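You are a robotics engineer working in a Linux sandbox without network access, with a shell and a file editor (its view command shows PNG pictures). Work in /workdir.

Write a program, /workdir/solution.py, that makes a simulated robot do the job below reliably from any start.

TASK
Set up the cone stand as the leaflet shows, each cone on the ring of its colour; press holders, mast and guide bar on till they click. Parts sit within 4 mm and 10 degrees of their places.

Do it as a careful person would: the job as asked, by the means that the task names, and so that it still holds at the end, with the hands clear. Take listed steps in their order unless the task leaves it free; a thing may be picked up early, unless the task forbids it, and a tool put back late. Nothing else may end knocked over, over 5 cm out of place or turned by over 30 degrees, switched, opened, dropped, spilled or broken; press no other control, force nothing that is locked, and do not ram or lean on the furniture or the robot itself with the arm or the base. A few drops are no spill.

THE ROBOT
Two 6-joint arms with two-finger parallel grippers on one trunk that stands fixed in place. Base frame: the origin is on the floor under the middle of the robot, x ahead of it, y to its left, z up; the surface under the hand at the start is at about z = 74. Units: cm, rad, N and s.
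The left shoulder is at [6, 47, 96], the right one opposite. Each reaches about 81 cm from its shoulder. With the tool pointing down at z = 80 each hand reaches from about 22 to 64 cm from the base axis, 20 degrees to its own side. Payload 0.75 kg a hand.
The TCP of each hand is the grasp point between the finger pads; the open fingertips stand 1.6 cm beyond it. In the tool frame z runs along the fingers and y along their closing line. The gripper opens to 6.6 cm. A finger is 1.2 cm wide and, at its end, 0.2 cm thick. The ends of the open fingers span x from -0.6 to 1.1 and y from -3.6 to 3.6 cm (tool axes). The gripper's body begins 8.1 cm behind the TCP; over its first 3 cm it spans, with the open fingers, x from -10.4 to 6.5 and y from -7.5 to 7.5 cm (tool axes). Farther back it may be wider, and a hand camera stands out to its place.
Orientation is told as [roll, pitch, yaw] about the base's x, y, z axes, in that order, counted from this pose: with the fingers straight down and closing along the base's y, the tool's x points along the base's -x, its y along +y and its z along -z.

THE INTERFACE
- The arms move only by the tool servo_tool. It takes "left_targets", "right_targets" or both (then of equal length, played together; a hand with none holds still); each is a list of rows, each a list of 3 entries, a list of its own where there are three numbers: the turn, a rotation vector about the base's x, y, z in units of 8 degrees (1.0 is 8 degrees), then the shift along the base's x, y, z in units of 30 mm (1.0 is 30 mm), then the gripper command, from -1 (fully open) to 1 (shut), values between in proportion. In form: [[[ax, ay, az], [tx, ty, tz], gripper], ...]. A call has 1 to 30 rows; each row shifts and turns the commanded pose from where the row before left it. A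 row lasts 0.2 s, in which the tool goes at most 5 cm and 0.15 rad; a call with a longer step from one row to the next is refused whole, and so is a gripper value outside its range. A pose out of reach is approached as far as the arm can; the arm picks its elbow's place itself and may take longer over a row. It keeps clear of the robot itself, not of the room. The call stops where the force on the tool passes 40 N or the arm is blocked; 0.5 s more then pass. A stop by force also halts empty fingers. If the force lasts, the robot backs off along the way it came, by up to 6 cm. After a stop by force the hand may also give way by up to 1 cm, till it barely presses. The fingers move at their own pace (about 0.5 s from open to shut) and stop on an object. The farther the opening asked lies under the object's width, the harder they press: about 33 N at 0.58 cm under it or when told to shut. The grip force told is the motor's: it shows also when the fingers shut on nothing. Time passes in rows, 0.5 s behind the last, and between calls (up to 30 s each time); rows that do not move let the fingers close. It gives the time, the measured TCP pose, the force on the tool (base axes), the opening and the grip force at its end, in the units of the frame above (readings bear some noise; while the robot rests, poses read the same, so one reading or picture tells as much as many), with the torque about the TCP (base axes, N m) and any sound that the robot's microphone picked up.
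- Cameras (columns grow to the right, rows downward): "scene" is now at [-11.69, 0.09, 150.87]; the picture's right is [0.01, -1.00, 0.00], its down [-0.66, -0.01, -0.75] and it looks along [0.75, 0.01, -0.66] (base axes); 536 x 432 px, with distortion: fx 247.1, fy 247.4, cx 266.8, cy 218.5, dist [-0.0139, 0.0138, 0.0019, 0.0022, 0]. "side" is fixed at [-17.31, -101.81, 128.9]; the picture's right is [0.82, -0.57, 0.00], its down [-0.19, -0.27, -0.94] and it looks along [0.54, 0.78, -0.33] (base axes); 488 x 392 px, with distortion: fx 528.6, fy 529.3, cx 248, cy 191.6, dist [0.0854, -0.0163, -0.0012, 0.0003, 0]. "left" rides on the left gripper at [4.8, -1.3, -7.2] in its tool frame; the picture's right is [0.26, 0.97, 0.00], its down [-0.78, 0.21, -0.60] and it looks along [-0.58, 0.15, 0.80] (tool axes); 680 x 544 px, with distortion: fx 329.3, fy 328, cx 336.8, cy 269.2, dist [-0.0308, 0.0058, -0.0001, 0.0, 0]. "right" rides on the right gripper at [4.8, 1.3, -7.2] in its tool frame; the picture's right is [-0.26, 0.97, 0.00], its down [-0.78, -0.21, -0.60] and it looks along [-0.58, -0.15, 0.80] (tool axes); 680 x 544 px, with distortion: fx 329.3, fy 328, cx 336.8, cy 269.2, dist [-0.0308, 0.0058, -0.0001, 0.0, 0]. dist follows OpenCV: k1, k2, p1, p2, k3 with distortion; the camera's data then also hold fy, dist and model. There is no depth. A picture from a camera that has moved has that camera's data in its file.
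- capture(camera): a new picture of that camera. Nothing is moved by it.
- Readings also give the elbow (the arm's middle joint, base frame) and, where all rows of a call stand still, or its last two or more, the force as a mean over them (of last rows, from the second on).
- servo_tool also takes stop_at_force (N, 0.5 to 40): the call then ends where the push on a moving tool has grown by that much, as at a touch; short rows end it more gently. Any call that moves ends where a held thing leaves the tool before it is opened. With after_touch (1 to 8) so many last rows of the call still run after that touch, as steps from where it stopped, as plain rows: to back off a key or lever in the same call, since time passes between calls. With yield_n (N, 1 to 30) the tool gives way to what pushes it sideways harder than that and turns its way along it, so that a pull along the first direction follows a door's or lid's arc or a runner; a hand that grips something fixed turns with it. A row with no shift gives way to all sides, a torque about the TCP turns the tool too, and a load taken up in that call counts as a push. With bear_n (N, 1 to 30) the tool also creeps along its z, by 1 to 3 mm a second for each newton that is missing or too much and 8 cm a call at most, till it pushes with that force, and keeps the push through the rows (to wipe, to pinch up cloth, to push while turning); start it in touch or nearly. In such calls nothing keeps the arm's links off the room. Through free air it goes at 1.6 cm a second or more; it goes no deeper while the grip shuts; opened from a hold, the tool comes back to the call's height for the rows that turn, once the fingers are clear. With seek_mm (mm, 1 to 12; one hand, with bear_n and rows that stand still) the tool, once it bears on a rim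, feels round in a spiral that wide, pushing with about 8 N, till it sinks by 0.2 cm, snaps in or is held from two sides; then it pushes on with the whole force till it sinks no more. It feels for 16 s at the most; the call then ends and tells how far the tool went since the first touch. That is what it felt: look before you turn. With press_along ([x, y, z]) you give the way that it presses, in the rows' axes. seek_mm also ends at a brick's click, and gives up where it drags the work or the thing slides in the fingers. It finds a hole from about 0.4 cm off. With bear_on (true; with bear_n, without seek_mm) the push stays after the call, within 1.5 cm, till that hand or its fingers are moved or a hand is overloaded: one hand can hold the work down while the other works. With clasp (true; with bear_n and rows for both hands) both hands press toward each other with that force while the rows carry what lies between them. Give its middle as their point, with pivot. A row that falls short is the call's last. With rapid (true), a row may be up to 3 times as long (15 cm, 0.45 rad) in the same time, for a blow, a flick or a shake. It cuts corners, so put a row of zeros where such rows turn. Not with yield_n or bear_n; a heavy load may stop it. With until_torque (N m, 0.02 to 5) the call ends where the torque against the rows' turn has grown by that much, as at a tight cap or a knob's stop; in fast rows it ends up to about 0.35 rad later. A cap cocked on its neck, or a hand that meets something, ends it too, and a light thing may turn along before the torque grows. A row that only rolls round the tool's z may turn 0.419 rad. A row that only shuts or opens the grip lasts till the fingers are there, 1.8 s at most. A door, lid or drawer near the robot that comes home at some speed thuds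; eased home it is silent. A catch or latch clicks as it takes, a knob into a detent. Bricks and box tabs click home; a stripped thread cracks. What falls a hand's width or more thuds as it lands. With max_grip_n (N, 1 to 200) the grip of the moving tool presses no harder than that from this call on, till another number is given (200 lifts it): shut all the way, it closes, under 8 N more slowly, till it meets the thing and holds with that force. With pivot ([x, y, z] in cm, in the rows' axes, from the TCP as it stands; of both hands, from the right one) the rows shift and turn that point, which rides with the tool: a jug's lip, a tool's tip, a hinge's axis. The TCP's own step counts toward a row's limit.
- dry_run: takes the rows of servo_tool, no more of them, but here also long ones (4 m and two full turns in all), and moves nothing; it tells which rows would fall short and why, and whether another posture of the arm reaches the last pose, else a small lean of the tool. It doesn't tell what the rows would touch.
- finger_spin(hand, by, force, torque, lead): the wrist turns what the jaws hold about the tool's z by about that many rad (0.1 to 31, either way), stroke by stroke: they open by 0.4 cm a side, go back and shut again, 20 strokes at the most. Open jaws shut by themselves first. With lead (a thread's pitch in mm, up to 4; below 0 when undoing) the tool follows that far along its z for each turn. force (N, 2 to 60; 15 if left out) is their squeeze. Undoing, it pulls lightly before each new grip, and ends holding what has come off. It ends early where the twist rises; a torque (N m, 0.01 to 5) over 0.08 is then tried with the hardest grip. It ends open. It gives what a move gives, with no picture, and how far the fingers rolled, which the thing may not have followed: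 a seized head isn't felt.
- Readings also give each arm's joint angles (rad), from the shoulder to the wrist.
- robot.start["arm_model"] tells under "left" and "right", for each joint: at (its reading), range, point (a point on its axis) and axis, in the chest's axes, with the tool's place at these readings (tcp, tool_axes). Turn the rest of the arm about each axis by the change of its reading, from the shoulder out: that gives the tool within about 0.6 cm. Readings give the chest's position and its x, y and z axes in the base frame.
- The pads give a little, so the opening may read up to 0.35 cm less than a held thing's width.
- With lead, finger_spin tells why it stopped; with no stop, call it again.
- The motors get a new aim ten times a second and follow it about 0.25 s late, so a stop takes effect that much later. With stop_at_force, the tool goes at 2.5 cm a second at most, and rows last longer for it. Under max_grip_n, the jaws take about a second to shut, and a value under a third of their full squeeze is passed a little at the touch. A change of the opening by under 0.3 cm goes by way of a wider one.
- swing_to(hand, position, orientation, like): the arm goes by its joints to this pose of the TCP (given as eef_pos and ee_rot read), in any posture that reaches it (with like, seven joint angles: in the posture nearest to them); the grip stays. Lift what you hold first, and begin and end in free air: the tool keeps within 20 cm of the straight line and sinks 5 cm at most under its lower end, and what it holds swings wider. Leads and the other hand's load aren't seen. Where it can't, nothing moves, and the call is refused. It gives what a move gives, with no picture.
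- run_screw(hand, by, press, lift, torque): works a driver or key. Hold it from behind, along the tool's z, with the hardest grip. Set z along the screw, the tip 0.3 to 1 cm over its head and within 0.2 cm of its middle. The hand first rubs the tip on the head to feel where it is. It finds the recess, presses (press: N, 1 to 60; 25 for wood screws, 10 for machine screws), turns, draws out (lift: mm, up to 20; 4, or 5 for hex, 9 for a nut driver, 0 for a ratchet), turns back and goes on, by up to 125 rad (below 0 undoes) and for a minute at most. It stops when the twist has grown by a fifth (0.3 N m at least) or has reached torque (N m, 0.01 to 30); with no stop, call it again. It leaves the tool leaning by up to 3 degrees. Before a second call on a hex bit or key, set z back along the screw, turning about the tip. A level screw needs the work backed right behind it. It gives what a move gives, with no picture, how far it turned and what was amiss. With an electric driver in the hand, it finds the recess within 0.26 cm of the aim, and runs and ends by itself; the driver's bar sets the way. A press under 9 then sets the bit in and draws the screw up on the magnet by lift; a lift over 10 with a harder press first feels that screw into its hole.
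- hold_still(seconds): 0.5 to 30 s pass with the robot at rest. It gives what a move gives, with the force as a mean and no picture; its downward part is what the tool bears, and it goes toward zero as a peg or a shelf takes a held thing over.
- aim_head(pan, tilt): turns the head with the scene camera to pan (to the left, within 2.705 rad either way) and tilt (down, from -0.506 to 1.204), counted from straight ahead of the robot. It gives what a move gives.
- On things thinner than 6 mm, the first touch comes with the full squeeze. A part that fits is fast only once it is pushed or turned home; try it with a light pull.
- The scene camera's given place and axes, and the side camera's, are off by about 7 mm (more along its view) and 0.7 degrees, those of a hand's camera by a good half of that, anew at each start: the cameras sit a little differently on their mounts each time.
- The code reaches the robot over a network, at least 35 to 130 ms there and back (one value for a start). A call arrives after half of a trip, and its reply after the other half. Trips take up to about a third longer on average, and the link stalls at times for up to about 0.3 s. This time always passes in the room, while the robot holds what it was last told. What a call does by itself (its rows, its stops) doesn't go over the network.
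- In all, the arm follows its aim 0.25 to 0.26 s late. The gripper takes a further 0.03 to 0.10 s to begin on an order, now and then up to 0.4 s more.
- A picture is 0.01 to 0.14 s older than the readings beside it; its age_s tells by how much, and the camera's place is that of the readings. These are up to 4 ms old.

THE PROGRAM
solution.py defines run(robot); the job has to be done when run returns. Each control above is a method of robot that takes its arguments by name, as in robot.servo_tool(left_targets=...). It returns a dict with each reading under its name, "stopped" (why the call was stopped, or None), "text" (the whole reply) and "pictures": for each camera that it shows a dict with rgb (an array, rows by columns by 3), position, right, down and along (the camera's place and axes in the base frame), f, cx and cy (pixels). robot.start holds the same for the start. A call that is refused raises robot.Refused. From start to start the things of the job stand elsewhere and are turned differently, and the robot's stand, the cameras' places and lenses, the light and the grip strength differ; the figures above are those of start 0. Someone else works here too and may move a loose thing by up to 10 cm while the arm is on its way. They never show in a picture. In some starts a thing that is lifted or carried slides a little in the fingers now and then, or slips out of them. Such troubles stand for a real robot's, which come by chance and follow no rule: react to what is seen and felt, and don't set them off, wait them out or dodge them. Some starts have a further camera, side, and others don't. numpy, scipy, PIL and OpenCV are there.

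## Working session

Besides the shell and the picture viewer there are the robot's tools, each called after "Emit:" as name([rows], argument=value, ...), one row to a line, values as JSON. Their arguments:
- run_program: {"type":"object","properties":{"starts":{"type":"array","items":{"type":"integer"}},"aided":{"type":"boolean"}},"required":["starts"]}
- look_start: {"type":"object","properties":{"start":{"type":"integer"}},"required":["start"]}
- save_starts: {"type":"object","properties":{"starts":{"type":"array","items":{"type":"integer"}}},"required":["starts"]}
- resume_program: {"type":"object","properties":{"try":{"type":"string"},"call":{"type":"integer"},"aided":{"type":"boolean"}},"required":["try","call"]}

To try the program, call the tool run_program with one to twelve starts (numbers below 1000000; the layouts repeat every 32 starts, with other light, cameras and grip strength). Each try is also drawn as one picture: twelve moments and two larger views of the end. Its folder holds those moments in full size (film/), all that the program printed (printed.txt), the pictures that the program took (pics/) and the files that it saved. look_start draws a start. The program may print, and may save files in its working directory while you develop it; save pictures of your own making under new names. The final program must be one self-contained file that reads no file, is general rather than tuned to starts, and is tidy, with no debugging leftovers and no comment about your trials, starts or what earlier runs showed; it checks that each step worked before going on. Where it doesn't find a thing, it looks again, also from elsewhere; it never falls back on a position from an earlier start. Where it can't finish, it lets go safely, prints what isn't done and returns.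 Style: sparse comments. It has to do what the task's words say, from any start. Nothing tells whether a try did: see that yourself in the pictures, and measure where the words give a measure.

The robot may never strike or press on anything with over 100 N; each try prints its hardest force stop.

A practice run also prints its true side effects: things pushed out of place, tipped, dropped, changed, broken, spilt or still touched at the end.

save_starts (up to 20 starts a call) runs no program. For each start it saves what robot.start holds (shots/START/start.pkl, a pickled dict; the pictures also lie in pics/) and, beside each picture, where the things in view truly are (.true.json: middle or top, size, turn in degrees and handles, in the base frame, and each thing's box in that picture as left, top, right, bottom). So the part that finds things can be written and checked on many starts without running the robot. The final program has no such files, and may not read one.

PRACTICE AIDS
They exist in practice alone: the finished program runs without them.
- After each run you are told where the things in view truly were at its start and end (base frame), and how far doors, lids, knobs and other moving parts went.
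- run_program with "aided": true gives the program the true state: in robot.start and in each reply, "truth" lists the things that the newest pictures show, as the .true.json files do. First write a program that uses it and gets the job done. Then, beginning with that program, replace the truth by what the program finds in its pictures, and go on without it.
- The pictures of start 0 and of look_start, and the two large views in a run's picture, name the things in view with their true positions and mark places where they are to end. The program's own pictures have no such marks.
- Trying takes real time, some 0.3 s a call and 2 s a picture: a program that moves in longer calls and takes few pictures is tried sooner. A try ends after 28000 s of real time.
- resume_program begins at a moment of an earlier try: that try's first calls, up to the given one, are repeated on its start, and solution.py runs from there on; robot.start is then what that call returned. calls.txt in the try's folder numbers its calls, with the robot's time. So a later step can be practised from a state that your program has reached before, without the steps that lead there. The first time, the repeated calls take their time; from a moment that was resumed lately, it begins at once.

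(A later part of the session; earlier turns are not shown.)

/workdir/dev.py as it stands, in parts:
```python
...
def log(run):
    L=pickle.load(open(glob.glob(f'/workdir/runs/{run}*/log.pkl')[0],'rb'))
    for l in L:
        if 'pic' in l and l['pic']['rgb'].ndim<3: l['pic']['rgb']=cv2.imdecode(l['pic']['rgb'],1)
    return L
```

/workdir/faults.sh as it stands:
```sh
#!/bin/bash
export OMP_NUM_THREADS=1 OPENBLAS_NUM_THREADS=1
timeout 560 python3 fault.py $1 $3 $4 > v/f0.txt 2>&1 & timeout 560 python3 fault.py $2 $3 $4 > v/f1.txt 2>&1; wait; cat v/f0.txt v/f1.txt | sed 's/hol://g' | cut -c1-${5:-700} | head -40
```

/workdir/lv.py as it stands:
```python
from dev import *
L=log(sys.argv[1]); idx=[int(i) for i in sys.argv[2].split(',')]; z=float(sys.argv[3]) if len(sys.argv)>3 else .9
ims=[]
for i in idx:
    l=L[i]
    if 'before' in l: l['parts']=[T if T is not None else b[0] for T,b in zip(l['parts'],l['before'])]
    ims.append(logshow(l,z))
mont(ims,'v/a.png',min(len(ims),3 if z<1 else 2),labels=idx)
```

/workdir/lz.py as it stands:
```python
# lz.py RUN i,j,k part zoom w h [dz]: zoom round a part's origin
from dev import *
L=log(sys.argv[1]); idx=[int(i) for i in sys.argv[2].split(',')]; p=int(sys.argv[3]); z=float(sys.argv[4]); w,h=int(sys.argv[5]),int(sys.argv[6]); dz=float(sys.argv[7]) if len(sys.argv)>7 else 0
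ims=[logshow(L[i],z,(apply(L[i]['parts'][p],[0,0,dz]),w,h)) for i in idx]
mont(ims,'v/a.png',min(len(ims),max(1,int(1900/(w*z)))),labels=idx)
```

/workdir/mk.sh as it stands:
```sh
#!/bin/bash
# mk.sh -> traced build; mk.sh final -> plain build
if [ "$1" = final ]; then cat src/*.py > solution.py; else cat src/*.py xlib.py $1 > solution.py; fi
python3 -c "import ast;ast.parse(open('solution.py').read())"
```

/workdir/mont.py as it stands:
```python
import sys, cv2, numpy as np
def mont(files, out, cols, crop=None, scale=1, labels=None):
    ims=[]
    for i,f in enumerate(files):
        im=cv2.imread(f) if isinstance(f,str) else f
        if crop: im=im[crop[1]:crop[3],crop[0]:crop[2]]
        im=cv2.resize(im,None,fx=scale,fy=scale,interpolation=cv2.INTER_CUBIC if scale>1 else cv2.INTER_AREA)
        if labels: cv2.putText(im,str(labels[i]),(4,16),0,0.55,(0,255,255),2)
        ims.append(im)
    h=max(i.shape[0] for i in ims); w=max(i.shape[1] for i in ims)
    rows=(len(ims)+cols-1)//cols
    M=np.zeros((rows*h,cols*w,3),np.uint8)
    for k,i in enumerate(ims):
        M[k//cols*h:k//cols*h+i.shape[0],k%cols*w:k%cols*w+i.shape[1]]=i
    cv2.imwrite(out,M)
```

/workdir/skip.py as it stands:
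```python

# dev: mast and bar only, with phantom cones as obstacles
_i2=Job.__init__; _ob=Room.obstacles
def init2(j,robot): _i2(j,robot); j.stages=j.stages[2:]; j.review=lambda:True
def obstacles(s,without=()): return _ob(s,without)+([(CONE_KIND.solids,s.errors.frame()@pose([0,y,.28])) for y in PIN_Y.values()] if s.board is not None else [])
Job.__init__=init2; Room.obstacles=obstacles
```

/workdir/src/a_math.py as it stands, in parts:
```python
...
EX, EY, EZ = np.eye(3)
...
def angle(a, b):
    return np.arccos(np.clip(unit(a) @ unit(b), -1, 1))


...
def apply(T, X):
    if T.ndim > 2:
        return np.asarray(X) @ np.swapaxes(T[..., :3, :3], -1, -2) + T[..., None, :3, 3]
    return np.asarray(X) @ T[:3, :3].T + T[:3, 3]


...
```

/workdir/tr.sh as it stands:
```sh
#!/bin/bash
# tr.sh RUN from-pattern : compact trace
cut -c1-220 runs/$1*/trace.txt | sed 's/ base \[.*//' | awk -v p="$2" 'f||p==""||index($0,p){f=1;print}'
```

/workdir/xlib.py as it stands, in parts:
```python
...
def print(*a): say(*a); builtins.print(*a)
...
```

```bash
cd /workdir && ./faults.sh 8,15,17,28,29,14 9,13,24,26,21,11 1 2.5 1100 | sed -e 's/_arm_was_stopped:_blocked//g; s/<stop> //g; s/_slipped_out_of_hand//g; s/<slide> //g'
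```

```text
8 FAIL NOTREAL SEARCH R5 !right R6 <someone> !a_holder_didn't_click L5 !a_holder_didn't_click !a_holder_didn't_click <drop> !a_holder INSPECT- SEARCH L6 <drop> !a_holder INSPECT- SEARCH L7 <someone> SEARCH L5 !a_holder_didn't_click <drop> !a_holder INSPECT- SEARCH R5 SEARCH R6 L-10 !left DOWN L4 blu:L5 !right blu:L5 !blue_cone_has_turned_in_hand gre:L5 yel:R3 !right <miss> !hand_missed_yellow_cone HAND red:R-0 !red_cone_wasn't_seen_in_other_hand <miss> !hand_missed_red_cone HAND !left_arm_can't_reach <someone> <miss> !hand_missed_red_cone HAND SEARCH mas:NONE !left mas:NONE DOWN mas:NONE !no_grip_on_mast SEARCH mas:NONE !no_grip_on_mast SEARCH mas:NONE !no_grip_on_mast SEARCH mas:NONE !no_grip_on_mast SEARCH mas:NONE !no_grip_on_mast SEARCH mas:NONE !no_grip_on_mast SEARCH mas:NONE 
15 FAIL NOTREAL SEARCH L5 SEARCH L6 !a_holder_didn't_click R5 L5 !a_holder_didn't_click !a_holder_didn't_click !a_holder_didn't_click DOWN L7 <someone> !a_holder_didn't_click !a_holder_didn't_click <someone> !a_holder_didn't_click <someone> !left DOWN SEARCH L7 !a_holder_didn't_click DOWN | sim 425 cpu 9
17 FAIL NOTREAL SEARCH R5 SEARCH R6 <miss> !hand_missed_a_holder SEARCH R6 R5 !right !right <drop> !a_holder INSPECT- SEARCH L5 !left L6 L5 <drop> !a_holder SEARCH R-8 DOWN R4 <drop> !a_holder SEARCH R2 L-9 <someone> DOWN L5 SEARCH L4 !a_holder_didn't_click <someone> <drop> !a_holder INSPECT- SEARCH L7 <someone> blu:L5 SEARCH yel:R5 SEARCH yel:R4 <miss> !hand_missed_yellow_cone SEARCH yel:R4 SEARCH yel:R4 <miss> !hand_missed_yellow_cone SEARCH yel:R5 red:R5 <miss> !hand_missed_red_cone SEARCH red:R6 gre:L4 mas:NONE !no_grip_on_mast SEARCH mas:NONE !no_grip_on_mast SEARCH mas:NONE !no_grip_on_mast SEARCH mas:NONE !no_grip_on_mast SEARCH mas:NONE !no_grip_on_mast SEARCH mas:NONE !no_grip_on_mast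 SEARCH mas:NONE !no_grip_on_mast SEARCH mas:NONE !no_grip_on_mast | sim 777 cpu 30
28 OK   real SEARCH R5 L5 <drop> !a_holder SEARCH L5 !a_holder_didn't_click !left L5 !a_holder_didn't_click L-11 <someone> DOWN L5 !left blu:L5 <miss> !hand_missed_blue_cone SEARCH blu:L6 <drop> !blue_cone SEARCH blu:L5 gre:L5 !left gre:L6 SEARCH gre:L6 yel:R3 !left HAND red:R0 SEARCH red:R2 HAND mas:L3 !mast_didn't_click <drop> !mast INSPECT- SEARCH mas:L2 SEARCH mas:L3 <miss> !hand_missed_mast SEARCH mas:L3 <miss> !hand_missed_mast SEARCH mas:L3 DOWN mas:L4 gui:L-9 DOWN gui:L4 | sim 880 cpu 30
29 FAIL NOTREAL SEARCH L5 !a_holder_didn't_click R5 !left R6 L5 R5 <miss> !hand_missed_a_holder SEARCH !right SEARCH R6 gre:L5 SEARCH gre:L6 yel:R3 HAND <drop> !yellow_cone SEARCH blu:L3 !left blu:L3 HAND <drop> !blue_cone SEARCH red:R-1 <drop> !red_cone SEARCH red:R2 !right red:R2 <miss> !hand_missed_red_cone SEARCH red:R3 mas:L2 SEARCH mas:L2 !mast_didn't_click !mast_didn't_click <someone> !right DOWN mas:L7 <drop> !mast SEARCH mas:L1 HAND !right_arm_can't_reach <drop> <someone> !mast INSPECT- SEARCH mas:NONE !no_grip_on_mast SEARCH mas:NONE !no_grip_on_mast | sim 782 cpu 28
14 OK   real SEARCH L5 !left !a_holder_didn't_click <someone> !a_holder_didn't_click DOWN L7 <miss> !hand_missed_a_holder INSPECT- SEARCH L7 <drop> !a_holder <someone> INSPECT- SEARCH L7 <someone> <drop> !a_holder INSPECT- SEARCH L7 !left L5 SEARCH L6 R5 !left R5 <someone> <miss> !hand_missed_a_holder SEARCH R6 !a_holder_didn't_click <drop> !a_holder INSPECT- SEARCH R6 !a_holder_didn't_click !a_holder_didn't_click <someone> R-9 DOWN R4 blu:L5 SEARCH blu:L5 SEARCH blu:L6 !left gre:L5 !left gre:L6 !left gre:L6 red:L5 <drop> !red_cone SEARCH red:R3 <drop> !red_cone SEARCH yel:R3 HAND mas:L-1 SEARCH mas:L-1 !mast_wasn't_seen_in_other_hand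 HAND gui:L1 !right | sim 1086 cpu 26
9 FAIL NOTREAL SEARCH L5 <miss> !hand_missed_a_holder SEARCH L5 !left <drop> !a_holder SEARCH R5 <drop> !a_holder SEARCH R5 R5 <miss> !hand_missed_a_holder SEARCH R5 !right_arm_can't_reach DOWN R7 !a_holder_didn't_click L3 !right !a_holder_didn't_click !a_holder_didn't_click DOWN L8 !left L8 !left R-12 <miss> !hand_missed_a_holder SEARCH R-12 DOWN R4 !a_holder_didn't_click <someone> <drop> !a_holder | sim 490 cpu 11
13 OK   real SEARCH R5 !a_holder_didn't_click L5 <drop> !a_holder SEARCH L5 R5 L-11 DOWN L4 <miss> !hand_missed_a_holder SEARCH L4 !left !a_holder_didn't_click DOWN L7 blu:L5 gre:L5 !left gre:L6 SEARCH gre:L6 red:R5 SEARCH red:R6 <drop> !red_cone SEARCH red:L5 SEARCH red:L6 !left HAND <drop> !red_cone SEARCH red:R6 yel:R2 <miss> !hand_missed_yellow_cone SEARCH yel:R2 HAND !yellow_cone_has_turned_in_hand mas:L2 HAND !right !right gui:L3 !left_arm_can't_reach HAND !guide_bar_didn't_click DOWN gui:L5 | sim 998 cpu 34
24 FAIL NOTREAL SEARCH L5 !a_holder_didn't_click !a_holder_didn't_click !left !left !left L7 <drop> !a_holder SEARCH R5 !right !right <someone> DOWN | sim 170 cpu 5
26 FAIL NOTREAL SEARCH L5 SEARCH L6 !right R5 !right R6 <drop> !a_holder INSPECT- SEARCH R6 L5 !a_holder_didn't_click !a_holder_didn't_click <someone> <drop> !a_holder INSPECT- SEARCH R5 <miss> !hand_missed_a_holder SEARCH R5 !a_holder_didn't_click !a_holder_didn't_click !a_holder_didn't_click DOWN R8 <miss> !hand_missed_a_holder | sim 419 cpu 5
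21 OK   real SEARCH R5 !a_holder_didn't_click !a_holder_didn't_click L5 !a_holder_didn't_click !a_holder_didn't_click R5 !right !left !a_holder_didn't_click DOWN L5 R7 <miss> !hand_missed_a_holder INSPECT- SEARCH R7 DOWN R7 <someone> SEARCH red:R5 SEARCH red:R6 !right INSPECT- !red_cone_doesn't_sit_right red:R7 INSPECT- !red_cone_doesn't_sit_right gre:L5 SEARCH gre:L6 red:R6 <drop> !red_cone !right SEARCH red:R7 !hand_missed_red_cone INSPECT- SEARCH red:R6 <miss> !hand_missed_red_cone SEARCH red:R6 <drop> !red_cone SEARCH red:R6 !right <drop> !red_cone INSPECT- SEARCH red:R4 blu:L3 !blue_cone_wasn't_seen_in_other_hand !left <miss> !hand_missed_blue_cone <drop> !blue_cone SEARCH blu:L5 !left HAND yel
11 FAIL NOTREAL SEARCH R5 SEARCH R6 <someone> !a_holder_didn't_click SEARCH L5 !a_holder_didn't_click !a_holder_didn't_click <drop> !a_holder INSPECT- SEARCH L6 !right R5 !left R5 <someone> <drop> !a_holder INSPECT- SEARCH R6 <miss> !hand_missed_a_holder INSPECT- SEARCH R6 !left !a_holder_didn't_click L5 SEARCH yel:R4 gre:R5 red:R5 SEARCH red:R6 <drop> !red_cone SEARCH red:R5 blu:L3 !right HAND !right <drop> !blue_cone INSPECT- SEARCH blu:R5 <drop> !blue_cone SEARCH <someone> blu:R6 SEARCH mas:R2 HAND gui:NONE !no_grip_on_guide_bar SEARCH !left SEARCH gui:NONE !no_grip_on_guide_bar SEARCH gui:NONE !no_grip_on_guide_bar SEARCH gui:NONE !no_grip_on_guide_bar SEARCH gui:NONE !no_grip_on_guide_bar SEARCH gui:NONE !no_grip_on_guide_bar SEARC
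```

```bash
cd /workdir && cp -r src src_old6 && ./mk.sh skip.py
```

```text
(no output)
```

Emit:
run_program(starts=[14,15,26,6], aided=true)

```text
start 14: the program ran to its end; ended at 297 s after 121 calls; force stops 0; side effects: none; picture: runs/023_start14/film.png
truly, at the start (base frame, cm): overlock cone middle [55.9, -14.7, 80.6], turned 90.0 degrees; overlock cone middle [52.8, 39.8, 79.3], turned 28.0 degrees; overlock cone middle [40.6, -12.4, 80.6], turned -147.0 degrees; overlock cone middle [43.6, 27.1, 80.6], turned 68.0 degrees; cone holder middle [37.7, 38.4, 76.8], turned -35.0 degrees; cone holder middle [55.8, 25.1, 77.4], turned 177.0 degrees; cone holder middle [35.7, -20.6, 76.8], turned -70.0 degrees; cone holder middle [47.3, -28.0, 76.1], turned 34.0 degrees; stand mast middle [47.5, 5.6, 76.6], turned -110.0 degrees; guide bar middle [37.7, 6.5, 76.1], turned -90.0 degrees; cone stand board middle [52.5, 5.5, 75.3], turned -90.0 degrees; stand base middle [58.0, 5.5, 78.3], turned -90.0 degrees
truly, at the end (base frame, cm): overlock cone middle [55.9, -14.7, 80.6], turned 90.0 degrees; overlock cone middle [52.8, 39.8, 79.3], turned 28.0 degrees; overlock cone middle [40.6, -12.4, 80.6], turned -147.0 degrees; overlock cone middle [43.6, 27.1, 80.6], turned 68.0 degrees; cone holder middle [37.7, 38.4, 76.8], turned -35.0 degrees; cone holder middle [55.8, 25.1, 77.4], turned 177.0 degrees; cone holder middle [35.7, -20.6, 76.8], turned -70.0 degrees; cone holder middle [47.3, -28.0, 76.1], turned 34.0 degrees; stand mast middle [58.0, 5.5, 90.3], turned -89.0 degrees; guide bar middle [58.0, 5.5, 102.8], turned -90.0 degrees
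Trouble: the guide bar slipped out of the hand
Not fitted: a holder, a holder, a holder, a holder, the yellow cone, the green cone, the red cone, the blue cone
sim 297 real 366 cpu 30 looks 33 fmax 8

start 15: the program ran to its end; ended at 290 s after 126 calls; force stops 0; side effects: none; picture: runs/023_start15/film.png
truly, at the start (base frame, cm): overlock cone middle [39.9, -19.0, 80.6], turned -118.0 degrees; overlock cone middle [49.0, 24.3, 80.6], turned 25.0 degrees; overlock cone middle [46.3, -34.1, 79.3], turned 0.0 degrees; overlock cone middle [57.2, 34.9, 79.3], turned -142.0 degrees; cone holder middle [37.3, 36.0, 76.1], turned -111.0 degrees; cone holder middle [35.9, 19.5, 77.4], turned 23.0 degrees; cone holder middle [30.2, -27.8, 76.8], turned -88.0 degrees; cone holder middle [55.8, -34.5, 76.1], turned -106.0 degrees; stand mast middle [42.5, 0.6, 76.6], turned -115.0 degrees; guide bar middle [31.4, -1.4, 74.9], turned -86.0 degrees; cone stand board middle [47.5, 0.5, 75.3], turned -90.0 degrees; stand base middle [53.0, 0.5, 78.3], turned -90.0 degrees
truly, at the end (base frame, cm): overlock cone middle [39.9, -19.0, 80.6], turned -118.0 degrees; overlock cone middle [49.0, 24.3, 80.6], turned 25.0 degrees; overlock cone middle [46.3, -34.1, 79.3], turned 0.0 degrees; overlock cone middle [57.2, 34.9, 79.3], turned -142.0 degrees; cone holder middle [37.3, 36.0, 76.1], turned -111.0 degrees; cone holder middle [35.9, 19.5, 77.4], turned 23.0 degrees; cone holder middle [30.2, -27.8, 76.8], turned -88.0 degrees; cone holder middle [55.8, -34.5, 76.1], turned -106.0 degrees; stand mast middle [52.9, 0.5, 90.3], turned 90.0 degrees; guide bar middle [52.9, 0.5, 102.8], turned -89.0 degrees
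Trouble: the guide bar didn't click
Not fitted: a holder, a holder, a holder, a holder, the yellow cone, the green cone, the red cone, the blue cone
sim 290 real 376 cpu 32 looks 35 fmax 9

start 26: the program ran to its end; ended at 289 s after 113 calls; force stops 0; side effects: none; picture: runs/023_start26/film.png
truly, at the start (base frame, cm): overlock cone middle [61.8, -33.2, 80.6], turned 162.0 degrees; overlock cone middle [43.2, 29.8, 79.3], turned -2.0 degrees; overlock cone middle [49.4, -35.2, 80.6], turned 35.0 degrees; overlock cone middle [61.3, 21.5, 80.6], turned 75.0 degrees; cone holder middle [38.9, 20.4, 77.4], turned -118.0 degrees; cone holder middle [40.0, 12.9, 77.4], turned -162.0 degrees; cone holder middle [37.0, -27.0, 77.4], turned -167.0 degrees; cone holder middle [31.0, -35.1, 76.9], turned 116.0 degrees; stand mast middle [42.5, -4.4, 76.6], turned -128.0 degrees; guide bar middle [30.2, 10.1, 74.9], turned -90.0 degrees; cone stand board middle [47.5, -4.5, 75.3], turned -90.0 degrees; stand base middle [53.0, -4.5, 78.3], turned -90.0 degrees
truly, at the end (base frame, cm): overlock cone middle [61.8, -33.2, 80.6], turned 162.0 degrees; overlock cone middle [43.2, 29.8, 79.3], turned -2.0 degrees; overlock cone middle [49.4, -35.2, 80.6], turned 35.0 degrees; overlock cone middle [61.3, 21.5, 80.6], turned 75.0 degrees; cone holder middle [38.9, 20.4, 77.4], turned -118.0 degrees; cone holder middle [40.0, 12.9, 77.4], turned -162.0 degrees; cone holder middle [37.0, -27.0, 77.4], turned -167.0 degrees; cone holder middle [31.0, -35.1, 76.9], turned 116.0 degrees; stand mast middle [53.0, -4.5, 90.3], turned 91.0 degrees; guide bar middle [53.0, -4.5, 102.8], turned -90.0 degrees
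Trouble: the right arm can't reach
Not fitted: a holder, a holder, a holder, a holder, the yellow cone, the green cone, the red cone, the blue cone
sim 289 real 385 cpu 31 looks 36 fmax 13

start 6: the program ran to its end; ended at 350 s after 126 calls; force stops 0; side effects: none; picture: runs/023_start6/film.png
truly, at the start (base frame, cm): overlock cone middle [59.7, -26.9, 80.6], turned -83.0 degrees; overlock cone middle [50.1, 31.2, 80.6], turned -89.0 degrees; overlock cone middle [46.2, -33.3, 79.3], turned 101.0 degrees; overlock cone middle [57.7, 39.3, 76.4], turned -173.0 degrees; cone holder middle [36.7, 32.1, 77.0], turned 83.0 degrees; cone holder middle [42.0, -0.1, 77.4], turned -81.0 degrees; cone holder middle [54.7, -35.3, 76.1], turned -16.0 degrees; cone holder middle [37.0, -33.3, 76.1], turned 138.0 degrees; stand mast middle [47.5, 0.6, 76.6], turned -119.0 degrees; guide bar middle [46.2, -19.2, 76.1], turned 0.0 degrees; cone stand board middle [52.5, 0.5, 75.3], turned -90.0 degrees; stand base middle [58.0, 0.5, 78.3], turned -90.0 degrees
truly, at the end (base frame, cm): overlock cone middle [59.7, -26.9, 80.6], turned -83.0 degrees; overlock cone middle [50.1, 31.2, 80.6], turned -89.0 degrees; overlock cone middle [46.2, -33.3, 79.3], turned 101.0 degrees; overlock cone middle [57.7, 39.3, 76.4], turned -173.0 degrees; cone holder middle [36.7, 32.1, 77.0], turned 83.0 degrees; cone holder middle [42.0, -0.1, 77.4], turned -81.0 degrees; cone holder middle [54.7, -35.3, 76.1], turned -16.0 degrees; cone holder middle [37.0, -33.3, 76.1], turned 138.0 degrees; stand mast middle [58.0, 0.5, 90.3], turned 90.0 degrees; guide bar middle [58.0, 0.5, 102.8], turned 90.0 degrees
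Trouble: the mast wasn't seen in the other hand
Trouble: the guide bar slipped out of the hand
Not fitted: a holder, a holder, a holder, a holder, the yellow cone, the green cone, the red cone, the blue cone
sim 350 real 425 cpu 37 looks 36 fmax 8
```

```bash
cd /workdir; ./tr.sh 023_start14 'choose_grip the guide' 2>&1 | cut -c1-150 | head -60
```

```text
    choose_grip the guide bar: 0.38 left pinch [0.   2.6  1.25] z [ 0.  0. -1.] toolz [ 0.01  0.02 -1.  ]
[66 t165 r200] take left the guide bar
  look 19 left base True 0.01 0.0 hol+0.83 red+0.73 gui+0.67 1.6s
        gui true [37.7, 6.5, 76.1] tilt 0/177 err [-0.27  6.86  1.01]
    choose_grip the guide bar: 1.40 left pinch [-0.    0.    0.45] z [0.   0.17 0.98] toolz [ 0.02  0.12 -0.99]
[69 t174 r210] take left the guide bar
  look 20 left base True 0.02 0.0 hol+0.79 red+0.68 gui+0.74 1.6s
        gui true [37.7, 6.5, 76.1] tilt 0/177 err [-0.3   6.85  1.29]
    slide left: F [-0.7, 1.9, -1.1] gap 3.58
    slide left: F [0.6, -0.4, 0.4] gap 3.58
    >> heard None stopped stopped in row 5 (left hand): the held thing left the tool; the commanded pose is now the measured one
Trouble: the guide bar slipped out of the hand
[76 t190 r227] search 
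  look 21 scene
  look 22 right base True 0.03 0.2 hol+0.81 red+0.95 blu+0.99 0.4s
      new gui true [37.6, 6.7, 76.1] tilt 0/0 err [-0.23 -0.26 -0.02]
    choose_grip the guide bar: 1.21 left pinch [-0.   -2.6   1.25] z [ 0.  0. -1.] toolz [ 0.01 -0.   -1.  ]
[82 t209 r245] take left the guide bar
  look 23 left base None 0.0 0.0 hol+0.85 blu+0.98 gui+0.97 0.4s
        gui true [37.6, 6.7, 76.1] tilt 0/0 err [-0.32 -0.37  0.08]
    slide left: F [0.0, -2.2, -0.2] gap 3.59
    slide left: F [-0.7, -0.1, 0.0] gap 3.59
    slide left: F [0.1, -1.3, -0.8] gap 1.18
  look 24 left base None 0.0 0.0 hol+0.85 gui+0.97 0.2s
        gui true [37.5, 6.7, 80.6] tilt 0/1 err [-0.28 -0.3   0.01]
[89 t222 r261] hand_over left the guide bar
  look 25 left base True 0.03 0.0 yel+0.75 red+0.75 gui+0.94 0.6s
        gui true [39.7, -1.3, 92.2] tilt 47/47 err [-0.25 -0.26 -0.01]
[91 t227 r269] take right the guide bar
  look 26 right base True 0.12 0.2 yel+0.80 red+0.93 gui+0.91 0.9s
        gui true [39.7, -1.3, 92.2] tilt 47/47 err [-0.49 -0.28  0.07]
    slide right: F [0.0, -0.6, -0.3] gap 3.6
    slide right: F [0.0, 0.1, -0.5] gap 3.6
    slide left: F [1.2, -1.5, -1.6] gap 3.56
  look 27 right base True 0.01 0.1 yel+0.80 gui+0.98 0.5s
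        gui true [39.7, -1.2, 92.4] tilt 47/47 err [-0.34 -0.24  0.03]
[100 t246 r299] insert right the guide bar
  look 28 right base None 0.0 0.0 gui+0.92 0.2s
        gui true [58.0, 5.5, 106.0] tilt 1/1 err [-0.35 -0.51 -0.08]
        seated mas True [np.float64(1.0)] true [58.0, 5.5, 90.3] tilt 0/0 err [-0.35 -0.42 -0.  ]
  look 29 left base True 0.05 0.1 gui+0.94 0.2s
        gui true [58.0, 5.5, 106.0] tilt 1/1 err [-0.29 -0.43  0.07]
        seated mas True [np.float64(0.98)] true [58.0, 5.5, 90.3] tilt 0/0 err [-0.34 -0.41 -0.04]
  look 30 left base True 0.09 0.2 gui+0.93 0.3s
        gui true [58.1, 5.5, 106.1] tilt 1/1 err [-0.38 -0.41 -0.01]
        seated mas True [np.float64(0.98)] true [58.0, 5.5, 90.3] tilt 0/0 err [-0.31 -0.43 -0.06]
    slide right: F [-0.6, -0.2, -0.7] gap 0.72 off [-0.04  0.05  1.99] true [57.9, 5.6, 104.7] tilt 2/0 err [-0.3  -0.46  0.04]
  look 31 left base True 0.03 0.0 gui+0.93 0.3s
        gui true [57.9, 5.6, 104.7] tilt 2/0 err [-0.26 -0.45  0.05]
        seated mas True [np.float64(0.96)] true [58.0, 5.5, 90.3] tilt 0/0 err [-0.28 -0.44 -0.05]
    lower right the guide bar: F [-2.8, -2.9, 1.6] gap 0.72 off [0.13 0.05 0.45] true [58.1, 5.5, 103.2] tilt 3/1 err [-0.3  -0.35 -0.  ]
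  look 32 left base True 0.01 0.0 gui+0.89 0.3s
        gui true [58.1, 5.5, 103.2] tilt 3/1 err [-0.29 -0.39 -0.01]
        seated mas True [np.float64(0.98)] true [58.0, 5.5, 90.3] tilt 0/0 err [-0.25 -0.43 -0.05]
    slide right: F [-0.4, 0.6, -0.8] gap 0.72 off [ 0.16 -0.01  0.5 ] true [58.1, 5.5, 103.2] tilt 2/0 err [-0.25 -0.4   0.05]
    >> heard snap stopped None
    push 4: F [0.1, -1.0, 6.2] moved [ 0.07 -0.06 -0.5 ]
    press right the guide bar left: F [0.1, -1.0, 6.2] gap 0.72 off [ 0.23 -0.07  0.  ] true [58.2, 5.5, 102.8] tilt 2/0 err [-0.27 -0.46 -0.05]
    slide right: F [1.5, 0.5, -0.7] gap 3.42
[118 t284 r357] finish 
```

```bash
cd /workdir && ./tr.sh 023_start15 'insert . *.* the guide' 2>&1 | cut -c1-150 | head -50; echo; grep -B8 -A3 Trouble runs/023_start26/trace.txt | cut -c1-150
```

```text
        gui true [53.5, -4.6, 104.5] tilt 7/6 err [ 0.5  -0.04 -0.05] base [53.0, -4.5] -90.0 err [ 0.52 -0.14]
        seated mas True [np.float64(0.93)] true [53.0, -4.5, 90.3] tilt 0/0 err [ 0.5  -0.12 -0.09] base [53.0, -4.5] -90.0 err [ 0.52 -0.14]
  look 25 left base True 0.09 0.1 hol+0.81 gui+0.89 0.4s
        gui true [53.5, -4.6, 104.7] tilt 7/5 err [ 0.43 -0.14  0.04] base [53.0, -4.5] -90.0 err [ 0.52 -0.11]
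        seated mas True [np.float64(0.91)] true [53.0, -4.5, 90.3] tilt 0/0 err [ 0.46 -0.13 -0.12] base [53.0, -4.5] -90.0 err [ 0.52 -0.11]
  look 26 left base True 0.02 0.1 gui+0.79 0.5s
        gui true [53.5, -4.7, 104.9] tilt 6/5 err [ 0.36 -0.02 -0.04] base [53.0, -4.5] -90.0 err [ 0.5 -0.1]
        seated mas True [np.float64(0.96)] true [53.0, -4.5, 90.3] tilt 0/0 err [ 0.48 -0.08 -0.08] base [53.0, -4.5] -90.0 err [ 0.5 -0.1]
Trouble: the right arm can't reach
  look 27 right base None 0.0 0.0 gui+0.87 0.2s
        gui true [53.5, -4.7, 104.9] tilt 6/6 err [0.5  0.05 0.05] base [53.0, -4.5] -90.0 err [ 0.5 -0.1]
[80 t199 r257] hand_over right the guide bar
```

```bash
cd /workdir && grep -n "gui" runs/023_start14/trace.txt | head -14 | cut -c1-150; python3 - <<'E' 2>&1 | tail -30
from dev import *
L=log('023_start14')
for i,l in enumerate(L[:21]):
    T=l['parts'][9]
    if T is not None: print(i,l['cam'],apply(T,[0,0,.85]),round(np.degrees(angle(T[:3,2],EZ))), np.sqrt(np.diag(l['before'][9][1])) if 'before' in l and l['before'][9][1] is not None else '')
E
python3 lv.py 023_start14 8,19 1 2>&1 | tail -3
```

```text
17:      new gui true [37.7, 6.5, 76.1] tilt 0/3 err [-0.43  6.75  0.09]
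24:  look 9 left base True 0.14 0.2 yel+0.77 mas+0.84 gui+0.47 0.8s
29:  look 10 left base True 0.06 0.0 hol+0.58 mas+0.96 gui+0.52 0.7s
61:    choose_grip the guide bar: 0.38 left pinch [0.   2.6  1.25] z [ 0.  0. -1.] toolz [ 0.01  0.02 -1.  ]
62:[66 t165 r200] take left the guide bar
63:  look 19 left base True 0.01 0.0 hol+0.83 red+0.73 gui+0.67 1.6s
64:        gui true [37.7, 6.5, 76.1] tilt 0/177 err [-0.27  6.86  1.01] base [58.0, 5.5] -90.0 err [-0.25 -0.45]
65:    choose_grip the guide bar: 1.40 left pinch [-0.    0.    0.45] z [0.   0.17 0.98] toolz [ 0.02  0.12 -0.99]
66:[69 t174 r210] take left the guide bar
67:  look 20 left base True 0.02 0.0 hol+0.79 red+0.68 gui+0.74 1.6s
68:        gui true [37.7, 6.5, 76.1] tilt 0/177 err [-0.3   6.85  1.29] base [58.0, 5.5] -90.0 err [-0.25 -0.45]
72:Trouble: the guide bar slipped out of the hand
76:      new gui true [37.6, 6.7, 76.1] tilt 0/0 err [-0.23 -0.26 -0.02]
77:    choose_grip the guide bar: 1.21 left pinch [-0.   -2.6   1.25] z [ 0.  0. -1.] toolz [ 0.01 -0.   -1.  ]
7 right [37.27 13.25 76.19] 3 [0.36 0.36 0.35 0.07 0.07 0.07]
8 right [37.25 13.25 76.19] 3 [0.36 0.36 0.35 0.07 0.07 0.07]
9 left [37.07 12.86 75.84] 3 [0.36 0.36 0.35 0.07 0.07 0.07]
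10 left [36.96 12.86 75.83] 2 [0.19 0.07 0.24 0.02 0.05 0.01]
11 left [37.03 12.87 75.83] 2 [0.16 0.07 0.19 0.01 0.04 0.01]
12 right [37.07 12.85 75.83] 2 [0.16 0.07 0.19 0.01 0.04 0.01]
13 right [37.09 12.87 75.83] 2 [0.16 0.07 0.19 0.01 0.04 0.01]
14 right [37.09 12.87 75.83] 2 [0.16 0.07 0.19 0.01 0.04 0.01]
15 left [37.17 12.9  75.83] 2 [0.16 0.07 0.19 0.01 0.04 0.01]
16 left [37.18 12.91 75.83] 2 [0.16 0.07 0.19 0.01 0.04 0.01]
17 left [37.18 12.91 75.83] 2 [0.16 0.07 0.19 0.01 0.04 0.01]
18 left [37.18 12.91 75.83] 2 [0.16 0.07 0.19 0.01 0.04 0.01]
19 left [37.43 13.36 77.11] 177 [0.16 0.07 0.19 0.01 0.04 0.01]
20 left [37.4  13.35 77.39] 177 [0.02 0.01 0.1  0.01 0.02 0.  ]
```

```bash
cd /workdir && awk '/insert .* the guide/{f=1} f' runs/023_start15/trace.txt | grep -v seated | sed 's/ base \[.*//' | cut -c1-150 | head -44
```

```text
[75 t176 r206] insert left the guide bar
  look 21 left base None 0.0 0.0 yel+0.84 gui+0.67 0.9s
        gui true [53.4, 0.3, 105.4] tilt 2/0 err [0.52 0.81 0.45]
  look 22 right base None 0.0 0.0 gui+0.94 0.2s
        gui true [53.3, 0.3, 105.4] tilt 2/2 err [0.6  0.58 0.03]
  look 23 right base None 0.0 0.0 gui+0.87 0.2s
        gui true [53.3, 0.3, 105.4] tilt 2/2 err [ 0.61  0.6  -0.02]
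    slide left: F [-0.4, 0.7, -1.6] gap 1.19 off [0.01 0.12 1.63] true [52.9, 0.6, 104.4] tilt 2/0 err [ 0.6   0.5  -0.02]
  look 24 right base None 0.0 0.0 gui+0.91 0.2s
        gui true [52.9, 0.6, 104.4] tilt 2/0 err [0.6  0.51 0.01]
    push 4: F [3.5, -1.8, 3.5] moved [-0.01  0.13 -0.85]
    lower left the guide bar: F [3.5, -1.8, 3.5] gap 1.19 off [-0.07  0.19 -0.11] true [53.0, 0.6, 103.5] tilt 7/2 err [ 0.44  0.55 -0.86]
  look 25 right base None 0.0 0.0 gui-0.30 2.5s
        gui true [53.0, 0.6, 103.5] tilt 7/2 err [ 0.44  0.55 -0.86]
    slide left: F [2.7, -1.2, -0.2] gap 1.19 off [-0.09  0.15 -0.16] true [52.9, 0.7, 103.5] tilt 8/0 err [ 0.5   0.46 -0.91]
    push 4: F [-2.1, -0.2, 2.5] moved [-0.01  0.02 -0.2 ]
    push 8: F [4.3, -5.7, 4.8] moved [-0.16 -0.13 -1.1 ]
  look 26 right base None 0.0 0.0 gui+0.87 1.9s
        gui true [52.8, 0.9, 103.4] tilt 21/20 err [ 0.74  0.6  -0.07]
    press left the guide bar right: F [1.9, -1.7, -0.8] gap 1.2 off [0.07 0.14 0.63] true [52.8, 0.9, 103.4] tilt 21/20 err [ 0.74  0.6  -0.07]
Trouble: the guide bar didn't click
  look 27 left base None 0.0 0.0 gui+0.72 0.3s
        gui true [52.8, 0.9, 109.5] tilt 21/21 err [0.41 0.84 0.1 ]
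[95 t215 r276] hand_over left the guide bar
  look 28 left base True 0.12 0.3 gui+0.76 0.4s
        gui true [38.8, 3.6, 92.6] tilt 19/19 err [ 0.42  0.61 -0.08]
[98 t224 r290] take right the guide bar
  look 29 right base True 0.07 0.1 gui+0.81 0.2s
        gui true [38.8, 3.6, 92.6] tilt 19/19 err [0.47 0.66 0.03]
    slide right: F [0.5, -0.3, -1.2] gap 3.59
    slide right: F [-1.9, -1.5, 0.4] gap 3.59
    slide left: F [-1.6, 1.3, -0.8] gap 3.59
  look 30 right base True 0.03 0.1 gre+1.00 gui+0.77 0.4s
        gui true [38.8, 3.7, 92.8] tilt 19/19 err [0.39 0.56 0.12]
[106 t240 r314] insert right the guide bar
  look 31 right base None 0.0 0.0 gui+0.67 0.7s
        gui true [52.9, 0.5, 106.0] tilt 1/0 err [0.43 0.64 0.1 ]
  look 32 left base True 0.13 0.2 yel+0.77 gui+0.95 0.4s
        gui true [52.9, 0.5, 106.0] tilt 1/1 err [ 0.4   0.68 -0.01]
  look 33 left base None 0.0 0.0 gui+0.85 0.2s
        gui true [52.9, 0.5, 106.0] tilt 1/1 err [ 0.48  0.65 -0.09]
    slide right: F [3.4, 1.8, 0.9] gap 1.2 off [0.05 0.03 2.29] true [53.0, 0.4, 105.1] tilt 2/0 err [ 0.4   0.73 -0.06]
  look 34 left base None 0.0 0.0 gui+0.86 0.2s
        gui true [53.0, 0.4, 105.1] tilt 2/1 err [ 0.41  0.7  -0.08]
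```

View /workdir/v/a.png

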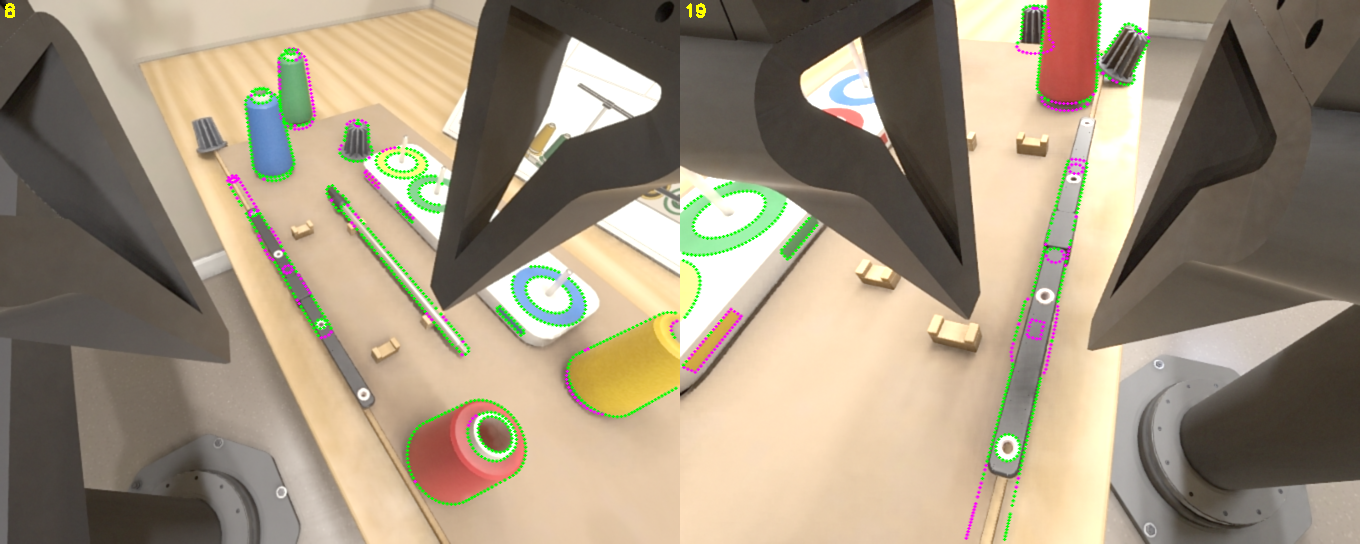

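```bash
cd /workdir && python3 lv.py 023_start14 7 1 2>&1 | tail -3; cp v/a.png v/b.png; python3 lz.py 023_start15 24,25,26 9 3 200 160 2>&1 | tail -3; python3 -c "
import cv2,numpy as np
a=cv2.imread('v/a.png'); b=cv2.imread('v/b.png'); print(a.shape,b.shape)"
```

```text
(480, 1800, 3) (544, 680, 3)
```

View /workdir/v/a.png

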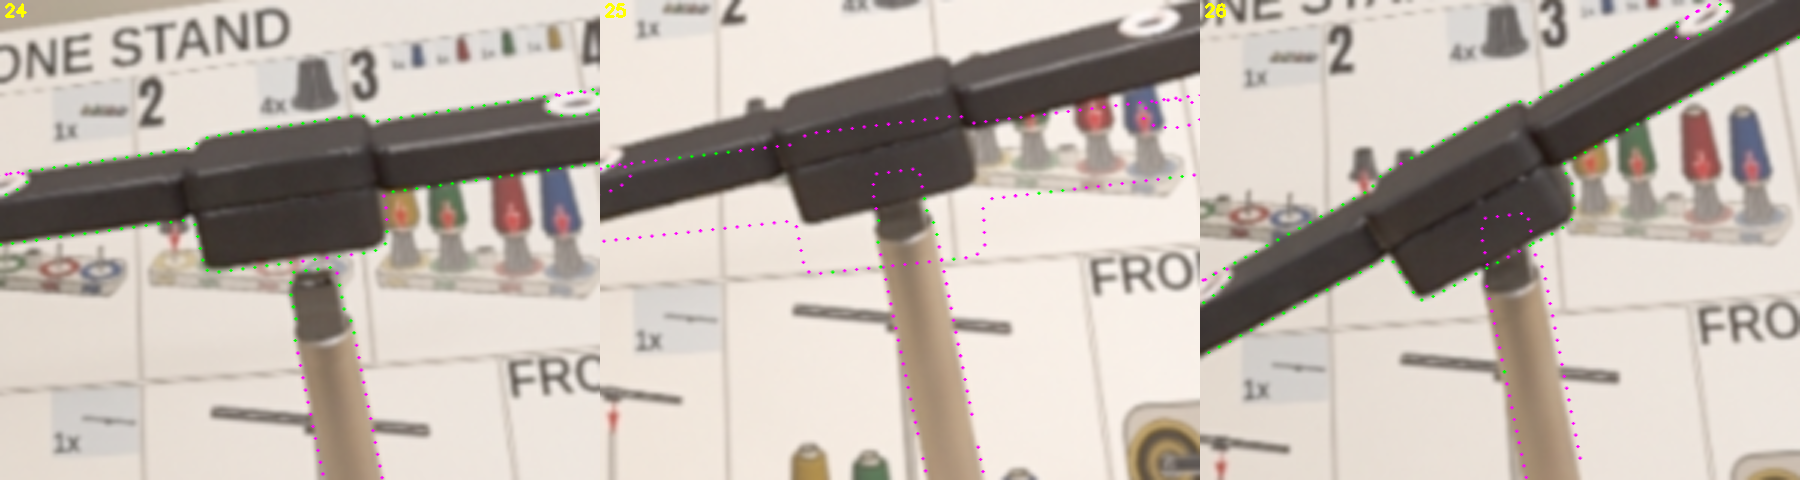

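View /workdir/v/b.png

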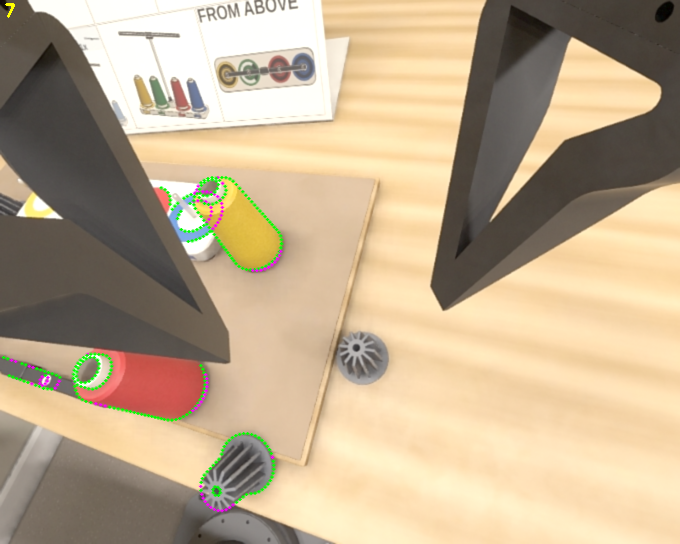

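```bash
cd /workdir && grep -B12 -A4 Trouble runs/023_start6/trace.txt | sed 's/ base \[.*//' | cut -c1-150; grep -h "choose_grip the guide\|Trouble\|snap\|insert.*guide\|hand_over.*guide" runs/02[123]*/trace.txt | cut -c1-110 | head -70
```

```text
        mas true [47.5, 0.6, 76.6] tilt 90/90 err [ 0.53  0.12 -0.08]
    slide right: F [-1.7, -1.8, -0.2] gap 3.41
    slide right: F [0.3, 0.7, -1.2] gap 3.41
    slide right: F [1.1, 1.5, -0.7] gap 0.86
  look 11 right base True 0.06 0.1 hol+0.75 mas+0.91 gui+0.87 0.5s
        mas true [47.5, 0.6, 80.9] tilt 90/90 err [0.57 0.13 0.09]
[33 t92 r96] hand_over right the mast
  look 12 right base True 0.06 0.1 hol+0.67 hol+0.72 mas+0.86 0.5s
        mas true [38.2, 5.4, 90.1] tilt 45/45 err [0.5  0.03 0.  ]
[35 t98 r104] take left the mast
  look 13 left base None 0.0 0.0 hol+0.81 mas-0.46 gui-0.89 1.8s
        mas true [38.3, 5.4, 90.2] tilt 45/45 err [0.44 0.09 0.01]
Trouble: the mast wasn't seen in the other hand
  look 14 right base True 0.01 0.0 hol+0.69 hol+0.72 mas+0.85 0.7s
        mas true [38.3, 5.4, 90.3] tilt 45/44 err [ 0.44  0.1  -0.09]
[38 t105 r119] hand_over right the mast
  look 15 right base None 0.0 0.0 mas+0.91 0.2s
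--
    slide left: F [1.6, -2.7, -0.2] gap 0.87 off [-0.12  0.04  0.57] true [57.8, 0.7, 90.9] tilt 1/0 err [ 0.6  -0.05 -0.03]
    >> heard snap stopped None
    push 4: F [4.6, -2.8, 5.3] moved [-0.02  0.07 -0.6 ]
    press left the mast right: F [4.6, -2.8, 5.3] gap 0.87 off [-0.18  0.09 -0.03] true [57.8, 0.7, 90.3] tilt 1/0 err [ 0.58  0.02 -0.03]
    slide left: F [2.1, -1.9, -1.7] gap 2.99
    choose_grip the guide bar: 0.73 right pinch [ 0.   10.2   1.25] z [ 0.    0.17 -0.98] toolz [-0.16 -0.02 -0.99]
[72 t205 r243] take right the guide bar
  look 23 right base None 0.0 0.0 hol+0.86 gui+0.99 0.3s
        gui true [46.2, -19.2, 76.1] tilt 0/0 err [0.55 0.07 0.1 ]
    slide right: F [1.2, 0.2, 0.0] gap 3.57
    slide right: F [0.4, 1.3, -1.5] gap 3.57
    >> heard None stopped stopped in row 8 (right hand): the held thing left the tool; the commanded pose is now the measured one
Trouble: the guide bar slipped out of the hand
[79 t222 r261] search 
  look 24 scene
  look 25 right base True 0.02 0.0 yel+0.85 red+0.96 0.3s
      new gui true [46.1, -19.1, 76.1] tilt 0/1 err [0.56 0.08 0.09]
    >> heard snap stopped None
    choose_grip the guide bar: 1.37 left pinch [0.  0.  1.1] z [ 0.   -0.5  -0.87] toolz [ 0.05 -0.48 -0.88]
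[57 t138 r199] hand_over left the guide bar
[69 t175 r249] insert right the guide bar
    >> heard snap stopped None
    >> heard snap stopped None
    choose_grip the guide bar: -0.96 right pinch [  0.   -10.2    1.25] z [ 0.    0.17 -0.98] toolz [ 0.    0.
[116 t239 r371] hand_over right the guide bar
[128 t264 r402] insert left the guide bar
    >> heard snap stopped None
Trouble: the mast didn't click
Trouble: the mast slipped out of the hand
Trouble: list indices must be integers or slices, not numpy.bool
    >> heard snap stopped None
    choose_grip the guide bar: -1.09 left pinch [0.   0.   0.45] z [0. 0. 1.] toolz [ 0.04 -0.06 -1.  ]
[58 t138 r160] hand_over left the guide bar
[68 t159 r187] insert right the guide bar
Trouble: the guide bar didn't click
[90 t205 r254] insert right the guide bar
Trouble: the guide bar didn't click
[111 t243 r309] insert right the guide bar
Trouble: the guide bar didn't click
    >> heard snap stopped None
    choose_grip the guide bar: 1.43 right pinch [0.   0.   0.45] z [0.   0.34 0.94] toolz [-0.01  0.36 -0.93]
[69 t170 r195] hand_over right the guide bar
[80 t196 r229] insert left the guide bar
    >> heard snap stopped None
Trouble: the hand didn't get to the mast
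    >> heard snap stopped None
    choose_grip the guide bar: 0.14 left pinch [  0.   -10.2    1.25] z [ 0.    0.77 -0.64] toolz [-0.03 -0.77
[72 t189 r214] insert left the guide bar
    >> heard snap stopped None
    >> heard snap stopped None
    choose_grip the guide bar: 0.38 left pinch [0.   2.6  1.25] z [ 0.  0. -1.] toolz [ 0.01  0.02 -1.  ]
    choose_grip the guide bar: 1.40 left pinch [-0.    0.    0.45] z [0.   0.17 0.98] toolz [ 0.02  0.12 -0.99
Trouble: the guide bar slipped out of the hand
    choose_grip the guide bar: 1.21 left pinch [-0.   -2.6   1.25] z [ 0.  0. -1.] toolz [ 0.01 -0.   -1.  ]
[89 t222 r261] hand_over left the guide bar
[100 t246 r299] insert right the guide bar
    >> heard snap stopped None
    >> heard snap stopped None
    choose_grip the guide bar: -9.86 left pinch [0.  0.  2.1] z [ 0.  0. -1.] toolz [ 0.01 -0.05 -1.  ]
[59 t139 r163] hand_over left the guide bar
    choose_grip the guide bar: 2.25 left pinch [0.   6.4  1.25] z [ 0.   -0.77 -0.64] toolz [-0.49 -0.59 -0.64
[75 t176 r206] insert left the guide bar
Trouble: the guide bar didn't click
[95 t215 r276] hand_over left the guide bar
[106 t240 r314] insert right the guide bar
    >> heard snap stopped None
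    >> heard snap stopped None
    choose_grip the guide bar: -0.01 left pinch [-0.   -6.4   1.25] z [ 0.  0. -1.] toolz [ 0.03  0.01 -1.  ]
    choose_grip the guide bar: 1.22 left pinch [0.   0.   0.45] z [0. 0. 1.] toolz [ 0.16  0.01 -0.99]
    choose_grip the guide bar: -0.54 right pinch [-0.   -6.4   1.25] z [ 0.    0.64 -0.77] toolz [ 0.02  0.65 
[62 t154 r185] insert right the guide bar
Trouble: the right arm can't reach
[80 t199 r257] hand_over right the guide bar
[93 t236 r311] insert left the guide bar
    >> heard snap stopped None
Trouble: the mast wasn't seen in the other hand
    >> heard snap stopped None
    choose_grip the guide bar: 0.73 right pinch [ 0.   10.2   1.25] z [ 0.    0.17 -0.98] toolz [-0.16 -0.02 -
Trouble: the guide bar slipped out of the hand
    choose_grip the guide bar: 1.43 right pinch [0.   3.4  1.25] z [ 0.  0. -1.] toolz [ 0.    0.02 -1.  ]
[92 t253 r296] hand_over right the guide bar
[102 t280 r335] insert left the guide bar
    >> heard snap stopped None
```

```bash
cd /workdir && python3 lv.py 023_start6 13,16 1 2>&1 | tail -3; grep -A1 "look 16" runs/023_start6/trace.txt | cut -c1-130
```

```text
  look 16 left base True 0.12 0.3 hol+0.86 mas+0.92 gui+0.88 0.5s
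        mas true [43.2, -3.8, 90.4] tilt 6/6 err [ 0.55  0.03 -0.02] base [58.0, 0.5] -90.0 err [0.59 0.05]
```

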